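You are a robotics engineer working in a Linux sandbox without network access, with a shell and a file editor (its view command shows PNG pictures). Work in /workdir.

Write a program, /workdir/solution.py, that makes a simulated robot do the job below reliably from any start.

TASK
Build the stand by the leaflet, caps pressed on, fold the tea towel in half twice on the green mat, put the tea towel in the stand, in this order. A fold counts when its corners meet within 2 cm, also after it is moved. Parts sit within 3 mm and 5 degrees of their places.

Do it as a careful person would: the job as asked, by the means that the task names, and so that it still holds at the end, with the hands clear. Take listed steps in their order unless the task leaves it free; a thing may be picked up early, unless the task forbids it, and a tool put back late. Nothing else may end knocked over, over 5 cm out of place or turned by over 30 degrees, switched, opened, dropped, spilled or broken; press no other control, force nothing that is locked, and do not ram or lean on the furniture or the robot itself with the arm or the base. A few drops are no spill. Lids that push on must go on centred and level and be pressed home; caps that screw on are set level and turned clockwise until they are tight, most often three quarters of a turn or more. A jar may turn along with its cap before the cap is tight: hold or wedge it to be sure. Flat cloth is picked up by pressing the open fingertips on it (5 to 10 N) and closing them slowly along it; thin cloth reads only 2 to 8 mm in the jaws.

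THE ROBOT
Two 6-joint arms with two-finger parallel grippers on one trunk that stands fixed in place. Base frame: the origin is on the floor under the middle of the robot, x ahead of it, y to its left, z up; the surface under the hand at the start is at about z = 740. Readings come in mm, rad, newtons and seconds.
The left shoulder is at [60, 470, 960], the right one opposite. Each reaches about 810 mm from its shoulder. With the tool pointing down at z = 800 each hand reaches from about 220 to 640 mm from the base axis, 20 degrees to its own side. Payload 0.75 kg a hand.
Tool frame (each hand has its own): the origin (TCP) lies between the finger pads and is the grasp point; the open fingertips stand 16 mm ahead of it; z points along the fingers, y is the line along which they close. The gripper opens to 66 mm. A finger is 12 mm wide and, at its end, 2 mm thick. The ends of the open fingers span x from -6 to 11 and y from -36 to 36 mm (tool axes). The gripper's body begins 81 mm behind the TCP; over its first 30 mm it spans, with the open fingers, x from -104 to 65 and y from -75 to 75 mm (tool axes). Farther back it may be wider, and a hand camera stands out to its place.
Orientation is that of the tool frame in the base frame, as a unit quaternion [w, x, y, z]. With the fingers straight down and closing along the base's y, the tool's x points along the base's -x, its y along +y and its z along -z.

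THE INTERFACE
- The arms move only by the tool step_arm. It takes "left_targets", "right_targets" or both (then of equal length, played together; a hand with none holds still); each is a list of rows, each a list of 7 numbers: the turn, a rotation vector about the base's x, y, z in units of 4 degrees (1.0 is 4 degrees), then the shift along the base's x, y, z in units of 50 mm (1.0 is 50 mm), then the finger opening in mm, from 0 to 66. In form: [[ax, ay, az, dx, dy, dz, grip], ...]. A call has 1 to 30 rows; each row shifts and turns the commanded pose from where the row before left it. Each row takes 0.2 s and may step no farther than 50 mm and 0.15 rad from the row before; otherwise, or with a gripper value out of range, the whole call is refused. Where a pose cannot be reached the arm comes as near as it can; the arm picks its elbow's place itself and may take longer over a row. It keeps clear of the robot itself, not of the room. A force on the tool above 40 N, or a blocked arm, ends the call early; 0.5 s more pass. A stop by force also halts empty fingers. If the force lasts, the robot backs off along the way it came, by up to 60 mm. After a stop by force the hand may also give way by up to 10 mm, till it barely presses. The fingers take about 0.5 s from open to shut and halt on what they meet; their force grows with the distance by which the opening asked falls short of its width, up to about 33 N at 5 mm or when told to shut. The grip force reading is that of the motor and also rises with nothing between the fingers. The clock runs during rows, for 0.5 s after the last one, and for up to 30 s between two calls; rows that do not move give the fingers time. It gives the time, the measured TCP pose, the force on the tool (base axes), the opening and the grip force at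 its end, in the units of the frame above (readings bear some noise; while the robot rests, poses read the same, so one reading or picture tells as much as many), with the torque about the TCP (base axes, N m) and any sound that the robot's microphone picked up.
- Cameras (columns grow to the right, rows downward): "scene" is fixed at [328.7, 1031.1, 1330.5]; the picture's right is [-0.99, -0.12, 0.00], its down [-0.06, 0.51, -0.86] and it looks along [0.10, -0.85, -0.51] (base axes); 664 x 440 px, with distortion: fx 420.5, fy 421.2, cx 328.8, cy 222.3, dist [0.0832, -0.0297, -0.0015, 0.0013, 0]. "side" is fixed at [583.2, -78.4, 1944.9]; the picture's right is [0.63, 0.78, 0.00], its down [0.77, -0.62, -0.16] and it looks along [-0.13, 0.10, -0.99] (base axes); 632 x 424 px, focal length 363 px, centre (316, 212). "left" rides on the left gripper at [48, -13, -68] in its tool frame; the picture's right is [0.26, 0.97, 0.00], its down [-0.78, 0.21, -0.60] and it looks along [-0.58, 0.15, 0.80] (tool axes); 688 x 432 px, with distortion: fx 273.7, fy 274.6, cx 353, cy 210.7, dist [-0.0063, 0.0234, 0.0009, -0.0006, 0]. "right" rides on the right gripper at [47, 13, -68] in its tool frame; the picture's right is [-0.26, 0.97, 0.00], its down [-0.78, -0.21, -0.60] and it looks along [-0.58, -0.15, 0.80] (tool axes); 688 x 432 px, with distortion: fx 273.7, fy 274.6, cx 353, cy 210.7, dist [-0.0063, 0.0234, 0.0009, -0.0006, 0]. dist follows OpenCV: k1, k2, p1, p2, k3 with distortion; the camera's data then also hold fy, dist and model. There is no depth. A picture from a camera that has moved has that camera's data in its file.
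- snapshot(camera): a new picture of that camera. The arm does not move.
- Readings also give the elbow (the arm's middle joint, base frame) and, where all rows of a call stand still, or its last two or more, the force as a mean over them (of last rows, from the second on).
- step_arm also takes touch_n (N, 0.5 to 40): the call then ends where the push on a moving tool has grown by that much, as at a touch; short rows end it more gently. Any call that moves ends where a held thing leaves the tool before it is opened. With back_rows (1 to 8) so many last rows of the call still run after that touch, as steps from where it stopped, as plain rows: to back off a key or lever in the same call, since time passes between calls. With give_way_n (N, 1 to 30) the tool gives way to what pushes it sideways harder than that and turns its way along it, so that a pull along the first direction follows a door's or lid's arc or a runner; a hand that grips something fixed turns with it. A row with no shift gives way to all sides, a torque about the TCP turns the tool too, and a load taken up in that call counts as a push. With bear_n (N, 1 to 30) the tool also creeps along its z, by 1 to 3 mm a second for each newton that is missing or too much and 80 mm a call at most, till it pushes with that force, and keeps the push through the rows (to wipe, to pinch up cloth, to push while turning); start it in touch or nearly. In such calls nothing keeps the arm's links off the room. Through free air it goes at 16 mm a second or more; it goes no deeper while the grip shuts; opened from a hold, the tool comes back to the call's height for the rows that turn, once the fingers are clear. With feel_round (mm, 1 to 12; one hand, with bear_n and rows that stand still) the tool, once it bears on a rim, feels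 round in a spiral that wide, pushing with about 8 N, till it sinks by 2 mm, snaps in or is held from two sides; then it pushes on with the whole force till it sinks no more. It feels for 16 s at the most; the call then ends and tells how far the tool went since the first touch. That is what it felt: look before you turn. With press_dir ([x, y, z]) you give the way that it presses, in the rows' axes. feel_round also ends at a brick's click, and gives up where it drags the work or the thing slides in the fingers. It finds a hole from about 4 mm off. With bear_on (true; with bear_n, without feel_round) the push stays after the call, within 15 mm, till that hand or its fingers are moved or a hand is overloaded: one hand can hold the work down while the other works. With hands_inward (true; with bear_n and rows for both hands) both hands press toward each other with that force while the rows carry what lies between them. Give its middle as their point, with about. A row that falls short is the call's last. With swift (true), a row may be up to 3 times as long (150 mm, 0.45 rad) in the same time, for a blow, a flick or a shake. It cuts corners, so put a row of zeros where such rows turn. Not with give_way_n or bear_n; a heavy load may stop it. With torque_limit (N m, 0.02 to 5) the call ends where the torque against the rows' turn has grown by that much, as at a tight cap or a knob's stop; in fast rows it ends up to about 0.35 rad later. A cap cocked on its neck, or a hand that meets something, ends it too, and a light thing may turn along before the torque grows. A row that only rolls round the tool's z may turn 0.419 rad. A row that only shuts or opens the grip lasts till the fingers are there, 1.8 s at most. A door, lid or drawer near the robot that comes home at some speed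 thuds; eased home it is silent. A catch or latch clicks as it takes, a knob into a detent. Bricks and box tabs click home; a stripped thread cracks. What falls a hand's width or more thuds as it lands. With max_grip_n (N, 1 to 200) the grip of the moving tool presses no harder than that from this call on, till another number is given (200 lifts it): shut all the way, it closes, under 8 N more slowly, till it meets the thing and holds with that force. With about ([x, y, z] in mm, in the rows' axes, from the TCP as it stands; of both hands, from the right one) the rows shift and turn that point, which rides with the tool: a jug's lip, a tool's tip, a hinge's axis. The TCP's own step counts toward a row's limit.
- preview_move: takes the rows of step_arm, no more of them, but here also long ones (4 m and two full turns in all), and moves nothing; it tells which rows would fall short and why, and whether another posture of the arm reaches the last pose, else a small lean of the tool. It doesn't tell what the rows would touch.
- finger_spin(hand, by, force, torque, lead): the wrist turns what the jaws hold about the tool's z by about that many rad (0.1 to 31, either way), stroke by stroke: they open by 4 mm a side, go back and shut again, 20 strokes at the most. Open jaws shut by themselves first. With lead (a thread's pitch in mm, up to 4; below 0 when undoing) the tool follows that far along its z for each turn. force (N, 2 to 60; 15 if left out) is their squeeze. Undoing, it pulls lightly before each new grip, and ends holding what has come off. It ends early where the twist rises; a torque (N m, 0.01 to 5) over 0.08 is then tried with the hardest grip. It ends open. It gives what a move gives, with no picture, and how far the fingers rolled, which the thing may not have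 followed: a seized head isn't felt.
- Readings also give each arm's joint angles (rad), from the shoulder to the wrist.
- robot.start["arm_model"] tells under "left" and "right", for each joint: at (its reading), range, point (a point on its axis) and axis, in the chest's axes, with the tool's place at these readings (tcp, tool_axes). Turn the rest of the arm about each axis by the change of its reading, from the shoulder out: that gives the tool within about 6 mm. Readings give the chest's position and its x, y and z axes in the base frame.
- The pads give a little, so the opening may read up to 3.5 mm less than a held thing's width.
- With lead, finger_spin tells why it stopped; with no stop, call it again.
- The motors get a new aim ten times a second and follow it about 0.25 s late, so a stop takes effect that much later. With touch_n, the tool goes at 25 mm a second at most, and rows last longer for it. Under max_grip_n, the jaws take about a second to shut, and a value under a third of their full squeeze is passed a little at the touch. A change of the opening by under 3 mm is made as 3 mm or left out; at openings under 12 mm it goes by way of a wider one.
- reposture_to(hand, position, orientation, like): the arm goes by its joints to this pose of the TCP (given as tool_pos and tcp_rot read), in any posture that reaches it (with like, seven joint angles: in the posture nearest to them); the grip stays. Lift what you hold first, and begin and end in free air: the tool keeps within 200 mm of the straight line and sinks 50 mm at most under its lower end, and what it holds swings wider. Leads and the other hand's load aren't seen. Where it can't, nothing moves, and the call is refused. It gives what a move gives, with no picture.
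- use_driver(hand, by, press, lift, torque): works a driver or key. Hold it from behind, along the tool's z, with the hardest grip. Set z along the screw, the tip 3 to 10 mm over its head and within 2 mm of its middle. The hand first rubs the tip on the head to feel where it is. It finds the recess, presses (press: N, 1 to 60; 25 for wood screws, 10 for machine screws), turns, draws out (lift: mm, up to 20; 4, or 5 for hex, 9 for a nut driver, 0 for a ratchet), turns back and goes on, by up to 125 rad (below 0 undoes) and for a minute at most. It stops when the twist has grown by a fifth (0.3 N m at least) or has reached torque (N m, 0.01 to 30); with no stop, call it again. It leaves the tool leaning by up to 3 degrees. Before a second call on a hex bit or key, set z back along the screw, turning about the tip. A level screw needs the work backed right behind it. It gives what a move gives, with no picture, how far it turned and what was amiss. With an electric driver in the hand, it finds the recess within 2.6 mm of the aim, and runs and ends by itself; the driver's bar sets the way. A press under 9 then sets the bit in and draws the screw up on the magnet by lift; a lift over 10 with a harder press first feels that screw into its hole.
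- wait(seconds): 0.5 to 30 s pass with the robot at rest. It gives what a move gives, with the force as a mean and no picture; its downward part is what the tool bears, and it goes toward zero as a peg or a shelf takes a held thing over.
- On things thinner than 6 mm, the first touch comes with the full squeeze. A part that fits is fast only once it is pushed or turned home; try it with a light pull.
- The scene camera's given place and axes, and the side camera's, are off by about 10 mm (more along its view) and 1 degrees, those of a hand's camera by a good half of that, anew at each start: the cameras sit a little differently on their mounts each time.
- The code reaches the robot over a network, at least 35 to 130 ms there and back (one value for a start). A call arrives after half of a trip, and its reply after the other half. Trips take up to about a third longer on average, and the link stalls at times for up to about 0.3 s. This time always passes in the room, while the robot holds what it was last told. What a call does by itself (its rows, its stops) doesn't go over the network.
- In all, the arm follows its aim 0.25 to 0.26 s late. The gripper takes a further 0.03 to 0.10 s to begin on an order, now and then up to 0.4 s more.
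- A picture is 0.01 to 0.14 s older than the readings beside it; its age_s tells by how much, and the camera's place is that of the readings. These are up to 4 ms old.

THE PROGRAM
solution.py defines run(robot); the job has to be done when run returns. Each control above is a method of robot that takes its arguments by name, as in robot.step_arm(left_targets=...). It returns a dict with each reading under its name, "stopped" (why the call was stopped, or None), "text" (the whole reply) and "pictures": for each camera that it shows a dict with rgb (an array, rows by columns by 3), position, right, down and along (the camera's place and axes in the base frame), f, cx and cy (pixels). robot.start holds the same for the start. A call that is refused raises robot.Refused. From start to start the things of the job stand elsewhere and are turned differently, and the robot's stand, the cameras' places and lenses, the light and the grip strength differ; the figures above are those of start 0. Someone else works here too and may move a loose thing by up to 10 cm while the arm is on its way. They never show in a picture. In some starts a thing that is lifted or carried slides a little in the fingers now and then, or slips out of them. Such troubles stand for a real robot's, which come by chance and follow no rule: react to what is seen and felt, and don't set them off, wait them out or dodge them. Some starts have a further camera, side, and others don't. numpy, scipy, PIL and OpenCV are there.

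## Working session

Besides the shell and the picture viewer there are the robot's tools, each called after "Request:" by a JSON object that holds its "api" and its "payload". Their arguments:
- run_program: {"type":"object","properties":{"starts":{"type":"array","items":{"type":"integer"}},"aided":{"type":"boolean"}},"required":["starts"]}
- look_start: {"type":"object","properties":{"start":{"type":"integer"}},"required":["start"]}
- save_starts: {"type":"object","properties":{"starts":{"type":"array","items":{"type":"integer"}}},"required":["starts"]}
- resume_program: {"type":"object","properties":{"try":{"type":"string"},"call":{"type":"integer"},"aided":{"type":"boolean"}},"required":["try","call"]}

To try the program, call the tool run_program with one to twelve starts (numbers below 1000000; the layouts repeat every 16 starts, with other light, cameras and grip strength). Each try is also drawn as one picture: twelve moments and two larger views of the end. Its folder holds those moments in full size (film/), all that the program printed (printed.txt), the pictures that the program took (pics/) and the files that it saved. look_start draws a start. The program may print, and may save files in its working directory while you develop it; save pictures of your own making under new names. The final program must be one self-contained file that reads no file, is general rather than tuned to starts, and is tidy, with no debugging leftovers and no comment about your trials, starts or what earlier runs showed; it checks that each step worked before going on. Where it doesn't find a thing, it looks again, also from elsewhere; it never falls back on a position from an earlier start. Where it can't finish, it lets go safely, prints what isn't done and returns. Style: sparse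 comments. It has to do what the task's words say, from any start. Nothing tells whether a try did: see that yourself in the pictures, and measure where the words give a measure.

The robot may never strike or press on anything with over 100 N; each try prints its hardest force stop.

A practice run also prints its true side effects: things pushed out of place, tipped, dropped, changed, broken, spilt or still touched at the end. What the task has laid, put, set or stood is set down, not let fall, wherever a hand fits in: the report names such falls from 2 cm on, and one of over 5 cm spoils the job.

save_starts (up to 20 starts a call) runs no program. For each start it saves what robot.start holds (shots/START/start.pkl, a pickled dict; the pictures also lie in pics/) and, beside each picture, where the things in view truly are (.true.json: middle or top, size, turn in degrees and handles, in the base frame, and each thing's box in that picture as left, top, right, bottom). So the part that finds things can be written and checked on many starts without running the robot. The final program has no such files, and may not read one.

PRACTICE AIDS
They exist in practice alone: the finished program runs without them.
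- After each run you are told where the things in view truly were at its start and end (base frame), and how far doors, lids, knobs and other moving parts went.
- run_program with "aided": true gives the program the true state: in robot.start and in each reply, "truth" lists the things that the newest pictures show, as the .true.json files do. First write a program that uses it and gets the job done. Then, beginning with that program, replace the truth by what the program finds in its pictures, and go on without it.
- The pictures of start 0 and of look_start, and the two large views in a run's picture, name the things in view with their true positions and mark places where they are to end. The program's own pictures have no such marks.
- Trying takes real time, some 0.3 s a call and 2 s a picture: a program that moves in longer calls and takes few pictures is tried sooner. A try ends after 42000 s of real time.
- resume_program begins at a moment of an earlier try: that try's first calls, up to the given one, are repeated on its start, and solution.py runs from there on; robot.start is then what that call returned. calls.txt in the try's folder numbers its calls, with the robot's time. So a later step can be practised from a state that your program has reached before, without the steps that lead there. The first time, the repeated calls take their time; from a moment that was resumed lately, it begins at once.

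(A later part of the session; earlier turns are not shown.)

```bash
cd /workdir/dev && ./lg.sh "TOWEL|PEEK|DRAG|^BAR|TAKE|TROUBLE|STAND" 126 | cut -c1-150
```

```text
== 126_start145
BAR short slat [747.33 314.86 736.83] 76.86 0.94 1
DRAG [747.33 314.86 736.83] [-68.17  15.91  -0.  ] [ 0.51 -0.79  4.44] [-4.9  2.3  8.8]
BAR short slat [679.3  329.61 736.98] 78.1 0.96 1
DRAG [679.3  329.61 736.98] [-24.46   5.16  -0.  ] [-0.79  0.16  1.2 ] [-4.   0.7  7.7]
BAR short slat [653.79 334.44 737.23] 77.4 0.94 1
TAKE left short slat 17.2 [-0.41 -8.23 22.72] [-0.03  6.  ]
== 126_start151
BAR short slat [740.47 322.49 737.5 ] 84.39 0.95 1
DRAG [740.47 322.49 737.5 ] [-114.45   11.24   -0.  ] [0.9  0.55 4.27] [-4.1  1.7  8.6]
BAR short slat [624.17 338.34 737.99] 78.85 0.95 1
TAKE left short slat 17.2 [ 0.36  2.11 19.94] [-0.  0.]
== 126_start152
BAR long slat [745.12 374.73 741.38] 56.74 0.94 1
DRAG [745.12 374.73 741.38] [-62.71  41.14  -0.  ] [ 0.51 -1.93  4.14] [-1.8 -0.5  8.2]
BAR long slat [682.41 415.87 741.38] 56.74 0.0 0
BAR long slat [682.41 415.87 741.38] 56.74 0.0 0
TROUBLE 76 a long slat is not where it was | <lambda> pass_slat measure
PEEK 77 trouble [[208,103,737],[332,-279,741],[599,-202,741],[474,179,741]] gaps [266,76,4] [267,77,0]
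== 126_start155
PEEK 61 towel [[274,176,741],[357,-210,762],[629,-169,741],[547,223,741]] gaps [273,47,0] [272,41,-21]
BAR price board [ 439.78 -311.79  751.18] 88.08 0.64 1
TAKE right price board 6.9 [-1.98 -1.21 46.6 ] [-0.  0.]
STAND [ 439.19 -312.11  751.41] -1.85 0.81410336 moved [ 1.11 -0.62  0.45] [ 0.01  0.11 -0.02]
PEEK 89 parked [[283,35,741],[542,3,744],[505,-122,741],[493,143,741]] gaps [210,108,0] [-37,-125,-3]
TOWEL [777.  45. 741.] 8.0 0.37 home [454.    33.56 741.  ]
PEEK 108 towel [[283,34,741],[542,3,744],[505,-122,741],[505,150,741]] gaps [222,116,0] [-37,-125,-3]
TROUBLE 108 the towel does not lie open | make_room square_towel
PEEK 109 trouble [[283,34,741],[542,3,744],[505,-122,741],[505,150,741]] gaps [222,116,0] [-37,-125,-3]
TOWEL [777.  45. 741.] 8.0 0.38 home [454.    33.56 741.  ]
PEEK 127 towel [[283,34,741],[542,3,744],[505,-122,741],[505,150,741]] gaps [222,116,0] [-37,-125,-3]
TROUBLE 127 the towel does not lie open | make_room square_towel
PEEK 128 trouble [[283,34,741],[542,3,744],[505,-122,741],[505,150,741]] gaps [222,116,0] [-37,-125,-3]
TOWEL [777.  48. 741.] 8.0 0.37 home [454.    33.56 741.  ]
PEEK 145 towel [[283,34,741],[542,3,744],[505,-122,741],[505,150,741]] gaps [222,116,0] [-37,-125,-3]
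TROUBLE 145 the towel does not lie open | make_room square_towel
PEEK 146 trouble [[283,34,741],[542,3,744],[505,-122,741],[505,150,741]] gaps [222,116,0] [-37,-125,-3]
TOWEL [777.  45. 741.] 8.0 0.37 home [454.    33.56 741.  ]
PEEK 164 towel [[283,34,741],[542,3,744],[505,-122,741],[505,150,741]] gaps [222,116,0] [-37,-125,-3]
TROUBLE 164 the towel does not lie open | make_room square_towel
PEEK 165 trouble [[283,34,741],[542,3,744],[505,-122,741],[505,150,741]] gaps [222,116,0] [-37,-125,-3]
== 126_start25
BAR short slat [752.04 359.2  740.9 ] 103.04 0.92 1
DRAG [752.04 359.2  740.9 ] [-63.32 -14.66  -0.  ] [1.86 0.55 5.4 ] [-4.   2.   9.9]
BAR short slat [691.83 347.71 740.89] 104.58 0.95 1
DRAG [691.83 347.71 740.89] [-24.19  -6.29  -0.  ] [-0.53 -0.41  2.17] [-3.3  1.   8.2]
BAR short slat [663.87 340.8  748.44] -88.85 0.46 2
BAR short slat [665.46 344.66 740.84] 90.71 0.96 2
TAKE left short slat 17.1 [ 1.71 -5.63 23.11] [-1.71  7.81]
== 126_start27
PEEK 61 towel [[274,176,741],[357,-210,762],[628,-169,741],[547,223,741]] gaps [273,47,0] [271,41,-21]
BAR price board [ 439.94 -312.78  751.46] 87.98 0.91 1
TAKE right price board 7.0 [ 0.71 -2.26 46.78] [-0.  0.]
STAND [ 439.64 -312.68  751.36] -2.0 0.90636396 moved [ 1.01 -0.13  0.6 ] [-0.02  0.12 -0.05]
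PEEK 87 parked [[283,32,741],[503,37,746],[445,-62,775],[495,138,741]] gaps [212,106,0] [-58,-99,29]
TOWEL [777.  48. 741.] 8.0 0.37 home [454.    33.36 741.  ]
PEEK 106 towel [[281,27,741],[504,54,763],[446,-58,775],[516,146,741]] gaps [235,119,0] [-58,-112,12]
TROUBLE 106 the towel does not lie open | make_room square_towel
PEEK 107 trouble [[281,27,741],[504,54,763],[446,-58,775],[516,146,741]] gaps [235,119,0] [-58,-112,12]
TOWEL [777.  48. 741.] 8.0 0.37 home [454.    33.36 741.  ]
PEEK 125 towel [[281,27,741],[504,54,763],[446,-58,775],[516,146,741]] gaps [235,119,0] [-58,-112,12]
TROUBLE 125 the towel does not lie open | make_room square_towel
PEEK 126 trouble [[281,27,741],[504,54,763],[446,-58,775],[516,146,741]] gaps [235,119,0] [-58,-112,12]
TOWEL [777.  48. 741.] 8.0 0.37 home [454.    33.36 741.  ]
PEEK 143 towel [[281,27,741],[504,54,763],[446,-58,775],[516,146,741]] gaps [235,119,0] [-58,-112,12]
TROUBLE 143 the towel does not lie open | make_room square_towel
PEEK 144 trouble [[281,27,741],[504,54,763],[446,-58,775],[516,146,741]] gaps [235,119,0] [-58,-112,12]
TOWEL [777.  48. 741.] 8.0 0.37 home [454.    33.36 741.  ]
PEEK 162 towel [[281,27,741],[504,54,763],[446,-58,775],[516,146,741]] gaps [235,119,0] [-58,-112,12]
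TROUBLE 162 the towel does not lie open | make_room square_towel
PEEK 163 trouble [[281,27,741],[504,54,763],[446,-58,775],[516,146,741]] gaps [235,119,0] [-58,-112,12]
== 126_start29
BAR short slat [747.94 442.39 740.18] 68.29 0.94 1
DRAG [747.94 442.39 740.18] [-23.23   9.25  -0.  ] [ 1.79 -2.09  5.1 ] [-1.4  0.8  8.2]
BAR short slat [721.06 453.56 740.03] 60.08 0.95 1
DRAG [721.06 453.56 740.03] [-21.67  12.47  -0.  ] [ 0.55 -3.38  4.13] [-2.8 -0.4  8.5]
BAR short slat [694.91 466.15 740.25] 58.37 0.94 1
TAKE left short slat 17.0 [ 0.41 -1.04 24.53] [ -7.21 -11.93]
```

```bash
cd /workdir && wc -l src/*.py && ls dev | tr '\n' ' '
```

```text
Run 075: closed-long-side scoop (w64, layer .7, 14 N) takes 4 layers 3/3, but in the hang the lower half's open end curls under (50). Ideas: closed END grip + comb over the price board toward robot; or corners in hand.
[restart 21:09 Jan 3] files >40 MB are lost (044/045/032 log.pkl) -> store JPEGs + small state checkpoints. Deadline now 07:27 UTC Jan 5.
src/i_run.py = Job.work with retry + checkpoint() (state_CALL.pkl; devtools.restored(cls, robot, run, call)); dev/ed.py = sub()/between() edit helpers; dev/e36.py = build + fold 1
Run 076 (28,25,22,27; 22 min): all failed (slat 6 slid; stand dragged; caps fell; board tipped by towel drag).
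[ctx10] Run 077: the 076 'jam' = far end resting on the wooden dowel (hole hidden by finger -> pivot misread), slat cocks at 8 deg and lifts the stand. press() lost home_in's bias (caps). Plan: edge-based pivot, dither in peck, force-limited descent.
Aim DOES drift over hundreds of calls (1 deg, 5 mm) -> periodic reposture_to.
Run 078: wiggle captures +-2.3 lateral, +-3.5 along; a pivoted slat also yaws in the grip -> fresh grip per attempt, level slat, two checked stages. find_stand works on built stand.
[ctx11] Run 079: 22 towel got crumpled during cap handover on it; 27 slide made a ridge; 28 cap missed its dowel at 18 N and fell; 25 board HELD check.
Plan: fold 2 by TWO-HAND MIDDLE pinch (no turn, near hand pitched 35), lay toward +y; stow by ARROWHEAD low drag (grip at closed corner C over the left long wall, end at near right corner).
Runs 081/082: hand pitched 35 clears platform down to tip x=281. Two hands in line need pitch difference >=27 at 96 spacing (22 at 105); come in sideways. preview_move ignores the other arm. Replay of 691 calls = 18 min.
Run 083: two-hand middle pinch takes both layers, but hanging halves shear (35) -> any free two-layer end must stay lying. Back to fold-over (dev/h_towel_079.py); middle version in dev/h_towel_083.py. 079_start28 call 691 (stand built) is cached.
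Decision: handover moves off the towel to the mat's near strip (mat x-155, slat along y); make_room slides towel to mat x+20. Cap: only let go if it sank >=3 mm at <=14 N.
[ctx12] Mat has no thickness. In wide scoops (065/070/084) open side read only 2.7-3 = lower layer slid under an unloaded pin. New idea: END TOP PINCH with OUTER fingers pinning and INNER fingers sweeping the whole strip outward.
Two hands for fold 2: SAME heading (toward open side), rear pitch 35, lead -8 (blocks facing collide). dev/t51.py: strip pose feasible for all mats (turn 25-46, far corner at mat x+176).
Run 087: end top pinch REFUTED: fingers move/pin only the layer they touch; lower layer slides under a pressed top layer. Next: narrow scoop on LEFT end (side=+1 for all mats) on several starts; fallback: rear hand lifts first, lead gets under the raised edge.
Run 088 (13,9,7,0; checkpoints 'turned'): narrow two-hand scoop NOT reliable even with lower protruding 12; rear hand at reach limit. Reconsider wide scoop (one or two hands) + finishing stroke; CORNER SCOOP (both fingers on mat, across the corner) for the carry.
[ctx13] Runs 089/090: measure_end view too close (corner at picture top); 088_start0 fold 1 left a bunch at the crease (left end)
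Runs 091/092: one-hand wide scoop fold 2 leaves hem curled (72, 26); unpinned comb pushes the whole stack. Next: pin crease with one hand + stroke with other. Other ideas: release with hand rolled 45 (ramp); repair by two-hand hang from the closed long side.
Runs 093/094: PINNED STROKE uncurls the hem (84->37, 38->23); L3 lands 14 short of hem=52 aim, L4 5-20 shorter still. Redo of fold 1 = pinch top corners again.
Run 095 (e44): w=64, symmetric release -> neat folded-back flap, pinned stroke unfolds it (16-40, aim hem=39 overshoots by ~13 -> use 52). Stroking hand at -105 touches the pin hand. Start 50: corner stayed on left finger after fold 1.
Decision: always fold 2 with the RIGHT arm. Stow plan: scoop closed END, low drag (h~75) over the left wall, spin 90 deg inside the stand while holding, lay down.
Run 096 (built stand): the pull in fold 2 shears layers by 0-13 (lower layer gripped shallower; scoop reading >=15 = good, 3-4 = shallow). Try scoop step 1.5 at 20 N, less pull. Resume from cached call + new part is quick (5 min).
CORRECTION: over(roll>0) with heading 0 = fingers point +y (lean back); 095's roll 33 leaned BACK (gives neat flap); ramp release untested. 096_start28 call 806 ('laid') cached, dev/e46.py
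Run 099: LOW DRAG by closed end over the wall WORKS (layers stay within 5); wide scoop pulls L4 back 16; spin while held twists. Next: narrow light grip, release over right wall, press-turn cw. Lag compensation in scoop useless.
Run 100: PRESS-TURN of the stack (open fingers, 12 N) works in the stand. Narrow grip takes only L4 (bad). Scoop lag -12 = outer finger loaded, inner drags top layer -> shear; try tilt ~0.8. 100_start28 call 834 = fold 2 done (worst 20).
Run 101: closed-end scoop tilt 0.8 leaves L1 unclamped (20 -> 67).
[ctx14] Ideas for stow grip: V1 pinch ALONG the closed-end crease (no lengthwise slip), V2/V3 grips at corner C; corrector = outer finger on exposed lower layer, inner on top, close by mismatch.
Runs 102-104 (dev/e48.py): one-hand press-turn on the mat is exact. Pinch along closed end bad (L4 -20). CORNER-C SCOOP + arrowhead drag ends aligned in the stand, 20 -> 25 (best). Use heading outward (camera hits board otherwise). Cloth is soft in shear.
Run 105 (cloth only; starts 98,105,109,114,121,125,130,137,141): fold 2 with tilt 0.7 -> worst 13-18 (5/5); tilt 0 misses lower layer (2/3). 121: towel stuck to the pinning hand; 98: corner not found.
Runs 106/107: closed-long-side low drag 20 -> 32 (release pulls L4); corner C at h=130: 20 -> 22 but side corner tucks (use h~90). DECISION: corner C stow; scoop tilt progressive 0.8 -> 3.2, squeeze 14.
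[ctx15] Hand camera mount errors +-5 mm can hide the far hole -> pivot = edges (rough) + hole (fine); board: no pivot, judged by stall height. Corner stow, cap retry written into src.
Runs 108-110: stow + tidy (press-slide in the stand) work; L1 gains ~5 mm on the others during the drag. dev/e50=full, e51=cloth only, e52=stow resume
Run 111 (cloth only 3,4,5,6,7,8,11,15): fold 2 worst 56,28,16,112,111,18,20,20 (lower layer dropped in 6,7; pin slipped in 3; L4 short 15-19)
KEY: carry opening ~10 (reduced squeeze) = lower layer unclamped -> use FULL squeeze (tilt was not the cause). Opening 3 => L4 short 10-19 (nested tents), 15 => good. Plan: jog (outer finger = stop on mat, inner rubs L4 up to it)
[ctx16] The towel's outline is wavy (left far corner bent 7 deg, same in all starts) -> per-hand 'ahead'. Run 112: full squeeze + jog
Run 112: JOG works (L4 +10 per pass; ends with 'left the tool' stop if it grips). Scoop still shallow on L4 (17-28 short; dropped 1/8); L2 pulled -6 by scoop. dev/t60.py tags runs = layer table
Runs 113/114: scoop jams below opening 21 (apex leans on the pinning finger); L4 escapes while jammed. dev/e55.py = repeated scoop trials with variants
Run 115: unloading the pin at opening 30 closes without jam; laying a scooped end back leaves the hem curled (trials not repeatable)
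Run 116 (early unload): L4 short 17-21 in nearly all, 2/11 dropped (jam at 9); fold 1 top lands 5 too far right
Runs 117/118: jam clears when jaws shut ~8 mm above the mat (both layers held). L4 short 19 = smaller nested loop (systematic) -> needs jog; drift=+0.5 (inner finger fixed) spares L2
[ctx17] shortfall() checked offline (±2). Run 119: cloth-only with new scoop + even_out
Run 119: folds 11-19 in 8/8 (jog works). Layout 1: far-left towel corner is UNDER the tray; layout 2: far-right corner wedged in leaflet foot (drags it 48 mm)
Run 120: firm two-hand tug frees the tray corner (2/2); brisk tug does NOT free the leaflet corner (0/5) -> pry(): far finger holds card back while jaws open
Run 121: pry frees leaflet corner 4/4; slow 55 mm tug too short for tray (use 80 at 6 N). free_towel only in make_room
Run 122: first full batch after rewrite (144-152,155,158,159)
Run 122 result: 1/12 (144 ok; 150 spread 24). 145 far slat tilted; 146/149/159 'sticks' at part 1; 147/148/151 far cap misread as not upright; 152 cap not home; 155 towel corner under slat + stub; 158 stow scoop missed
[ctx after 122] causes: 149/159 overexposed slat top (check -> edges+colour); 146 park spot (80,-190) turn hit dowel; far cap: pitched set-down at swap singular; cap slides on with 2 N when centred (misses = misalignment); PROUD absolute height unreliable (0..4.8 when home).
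   116 src/a_geom.py
   314 src/b_arm.py
   220 src/c_shot.py
   129 src/d_fit.py
   347 src/e_find.py
   128 src/f_hand.py
   455 src/g_build.py
   438 src/h_towel.py
    43 src/i_run.py
  2190 total
_all.py an1.py an2.py an3.py an4.py an5.py ba.py base0.py build.py cloth0.py devtools.py e10.py e11.py e12.py e13.py e14.py e15.py e16.py e17.py e18.py e19.py e2.py e20.py e21.py e22.py e23.py e24.py e25.py e26.py e27.py e28.py e29.py e3.py e30.py e31.py e32.py e33.py e34.py e35.py e36.py e37.py e38.py e39.py e4.py e40.py e41.py e42.py e43.py e44.py e45.py e46.py e47.py e48.py e49.py e5.py e50.py e51.py e52.py e53.py e54.py e55.py e56.py e57.py e58.py e59.py e6.py e7.py e8.py e9.py ed.py g_build_075.py g_build_076.py h_towel_036.py h_towel_053.py h_towel_064.py h_towel_070.py h_towel_079.py h_towel_083.py h_towel_084.py h_towel_088.py h_towel_095.py h_towel_107.py h_towel_111.py kin.py lg.sh lib.py mont.py sm.sh summ.py t1.py t10.py t11.py t12.py t13.py t14.py t15.py t16.py t2.py t20.py t21.py t22.py t23.py t24.py t25.py t26.py t27.py t28.py t29.py t3.py t30.py t31.py t32.py t33.py t34.py t35.py t36.py t37.py t38.py t39.py t4.py t40.py t41.py t42.py t43.py t44.py t45.py t46.py t47.py t48.py t49.py t5.py t50.py t51.py t52.py t53.py t54.py t55.py t56.py t6.py t60.py t61.py t62.py t63.py t64.py t65.py t66.py t67.py t68.py t69.py t7.py t70.py t71.py t72.py t73.py t8.py t9.py things.py tri.py variant.txt 
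```

```bash
cd /workdir && cat src/i_run.py src/f_hand.py
```

```text
# ---------------------------------------------------------------- the whole job

class Job(Folder):
    def steps(self):
        steps = [('calibrating the hands', self.prepare), ('clearing the base', self.clear_base), ('making room', self.make_room)]
        steps += [(f'part {count + 1} of the stand', functools.partial(self.add, count)) for count in range(len(LEAFLET))]
        steps += [(f'cap {count + 1}', functools.partial(self.add_cap, seat)) for count, seat in enumerate(CAP_SEATS)]
        return steps + [('the first fold', self.fold_lengthwise), ('the second fold', self.fold_across),
                        ('smoothing the hem', self.smooth), ('matching the corners', self.match_corners),
                        ('putting the towel in the stand', self.stow), ('laying it flat there', self.tidy)]

    def make_room(self):
        self.square_towel(22)
        self.free_hands()

    def attempt(self, step):
        """Runs a step; returns what went wrong, if anything did."""
        try:
            step()
        except (Trouble, self.robot.Refused) as trouble:
            say('TROUBLE', self.calls, trouble, '|', *[f.name for f in traceback.extract_tb(trouble.__traceback__)[1:]]); peek(self, 'trouble')  #dev
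            return trouble
        return None

    def work(self, steps):
        for done, (name, step) in enumerate(steps):
            for self.troubled in (False, True, True, True):
                trouble = self.attempt(step)
                if trouble is None:
                    break
                self.slats, self.caps = [], []
                self.attempt(self.free_hands)
            else:
                print(f'Stopped at {name}: {trouble}. Not done: {", ".join(name for name, _ in steps[done:])}.')
                return
            checkpoint(self, name)  #dev


def run(robot):
    job = Job(robot)
    job.work(job.steps())


# ---------------------------------------------------------------- looking, taking and setting down

CAMERA_TURN = rad(14.5)
CLEAR = TABLE + 145


def leaned(arm, pose, pivot=None, margin=0.1):
    """The pose, leaned away from the shoulder about pivot just enough to be in reach."""
    pivot = pose[:3, 3] if pivot is None else pivot
    axis = toward(arm.natural_heading(pivot) - np.pi / 2)
    for angle in rad(np.arange(0, 60, 2.0)):
        option = frame(pivot, spin(axis * angle)) @ shifted(pose, -pivot)
        if arm.margin(option) > margin or arm.ik(option)[4] < JOINT_LOW[4] + margin:
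            return option
    return pose


def view_pose(arm, target, heading, distance, slant=9.0, tilt=0.0):
    """The camera faces heading and sees target slant degrees below its picture's top, tilt degrees off the vertical."""
    pose = tool_pose(target, heading - arm.side * CAMERA_TURN)
    sight = rz(heading) @ ry(np.pi - rad(slant)) @ UP
    pose = shifted(pose, -distance * sight - pose[:3, :3] @ arm.mount[:3, 3])
    pose = frame(target, spin(toward(heading - np.pi / 2) * rad(tilt - slant))) @ shifted(pose, -target)
    return leaned(arm, pose, target, 0.15)


def tip_pose(point, heading, pitch=0.0):
    """The tool with the lowest corner of its fingertips at point."""
    pose = tool_pose(point, heading, pitch)
    return shifted(pose, -pose[:3, :3] @ [8 * np.tanh(pitch * 8), 0, TIP])


def least_pitch(arm, point, heading, margin=0.12, most=40):
    for pitch in rad(np.arange(0, most + 1, 2.5)):
        if arm.margin(tip_pose(point, heading, pitch)) > margin:
            break
    return pitch


def handy(arm, point, heading):
    """heading or its opposite, whichever suits the wrist; it is biased toward the middle of the table."""
    best = arm.natural_heading(point) - 0.25 * arm.side
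    return best + wrap(heading - best, np.pi)


class Hands(Rig):
    """Moves that serve every kind of part."""

    def travel(self, arm, *poses, height=CLEAR, opening=None):
        """Goes to the first pose over the given height, and on through the others."""
        start, end = arm.goal, poses[0]
        over = [leaned(arm, raised(pose, height - pose[2, 3]), margin=0.0) for pose in (start, end) if pose[2, 3] < height - 1]
        if opening is not None and start[2, 3] < height - 1:
            self.move(arm, over.pop(0))
        arm.grip = arm.grip if opening is None else opening
        self.move(arm, *over, *poses)

    def rest(self, arm):
        self.travel(arm, tool_pose(arm.shoulder + [280, 0, 20], 0))

    def look(self, arm, target, heading, distance, slant=9.0, tilt=9.0, tag=''):
        self.travel(arm, view_pose(arm, target, heading, distance, slant, tilt), opening=OPEN if arm.grip else None)
        return self.shoot(arm, tag)

    def grasp(self, arm, pose, opening):
        """Comes down along the fingers and shuts them; returns the width held."""
        back = -pose[:3, 2]
        self.travel(arm, shifted(pose, 45 * back), shifted(pose, 22 * back), opening=opening)
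        self.settle(arm, within=2.5, tries=2)
        self.lower(arm, pose)
        arm.taken = pose
        return self.jaws(arm, 0)

    def lower(self, arm, pose):
        """Comes down to pose, the last of the way by the readings."""
        self.move(arm, raised(pose, 5), speed=50)
        for _ in range(2):
            left = arm.pose[2, 3] - pose[2, 3]
            if left > 1.2:
                self.sink(arm, [raised(arm.goal, -min(left - 0.3, 7))], arm.aim - arm.reading_for(arm.goal), 4.0)

    def let_go(self, arm, by=14.0):
        self.jaws(arm, min(arm.opening + by, OPEN))
        arm.taken = None
        self.move(arm, leaned(arm, shifted(arm.goal, -30 * arm.goal[:3, 2]), margin=0.0), speed=100)

    def free_hands(self):
        """Puts back what the hands hold and takes them out of the way."""
        for arm in sorted(self.arms, key=lambda arm: arm.taken is not None):
            if arm.taken is not None and self.jaws(arm, 0) > 4:
                self.travel(arm, raised(arm.taken, 20))
                self.lower(arm, arm.taken)
            elif arm.grip < 1 < arm.opening:
                self.lay_down(arm)
            if arm.grip < 1:
                self.let_go(arm)
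            self.rest(arm)

    def lay_down(self, arm):
        """Lowers held cloth until the fingertips are at the table or touch something, and opens wide."""
        with contextlib.suppress(Trouble):
            self.follow({arm: [leaned(arm, raised(arm.goal, TABLE + TIP + 10 - arm.goal[2, 3]))]}, 40, touch_n=12)
        self.let_go(arm, OPEN)

    def sink(self, arm, poses, bias, step):
        """Goes through poses in short rows, with the offset of the aim that home_in has found."""
        rows = []
        for a, b in zip([arm.goal] + poses, poses):
            count = int(norm((b - a)[:3, 3]) / step) + 1
            rows += [arm.reading_for(blend(a, b, (k + 1) / count)) + bias for k in range(count)]
        arm.goal = poses[-1]
        return self.send({arm: rows + rows[-1:]})

    def press(self, arm, forces, floor):
        """Pushes straight down with each force in turn, until the tool is down to floor or something snaps in."""
        bias, snaps = arm.aim - arm.reading_for(arm.goal), self.snaps
        for force in forces:
            arm.goal = frame(at_height(arm.goal[:3, 3], arm.pose[2, 3]), arm.goal[:3, :3])
            if arm.goal[2, 3] < floor or self.snaps > snaps:
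                break
            q = arm.reading_for(arm.goal)
            aim = q + bias + GIVE * arm.torques(q, -force * UP)
            stopped = self.send({arm: [(arm.aim + aim) / 2, aim, aim]})
            say('   press', force, (arm.pose - arm.goal)[:3, 3], deg(turn_of(arm.pose @ inverse(arm.goal))), arm.force)  #dev
            if stopped:
                break
```

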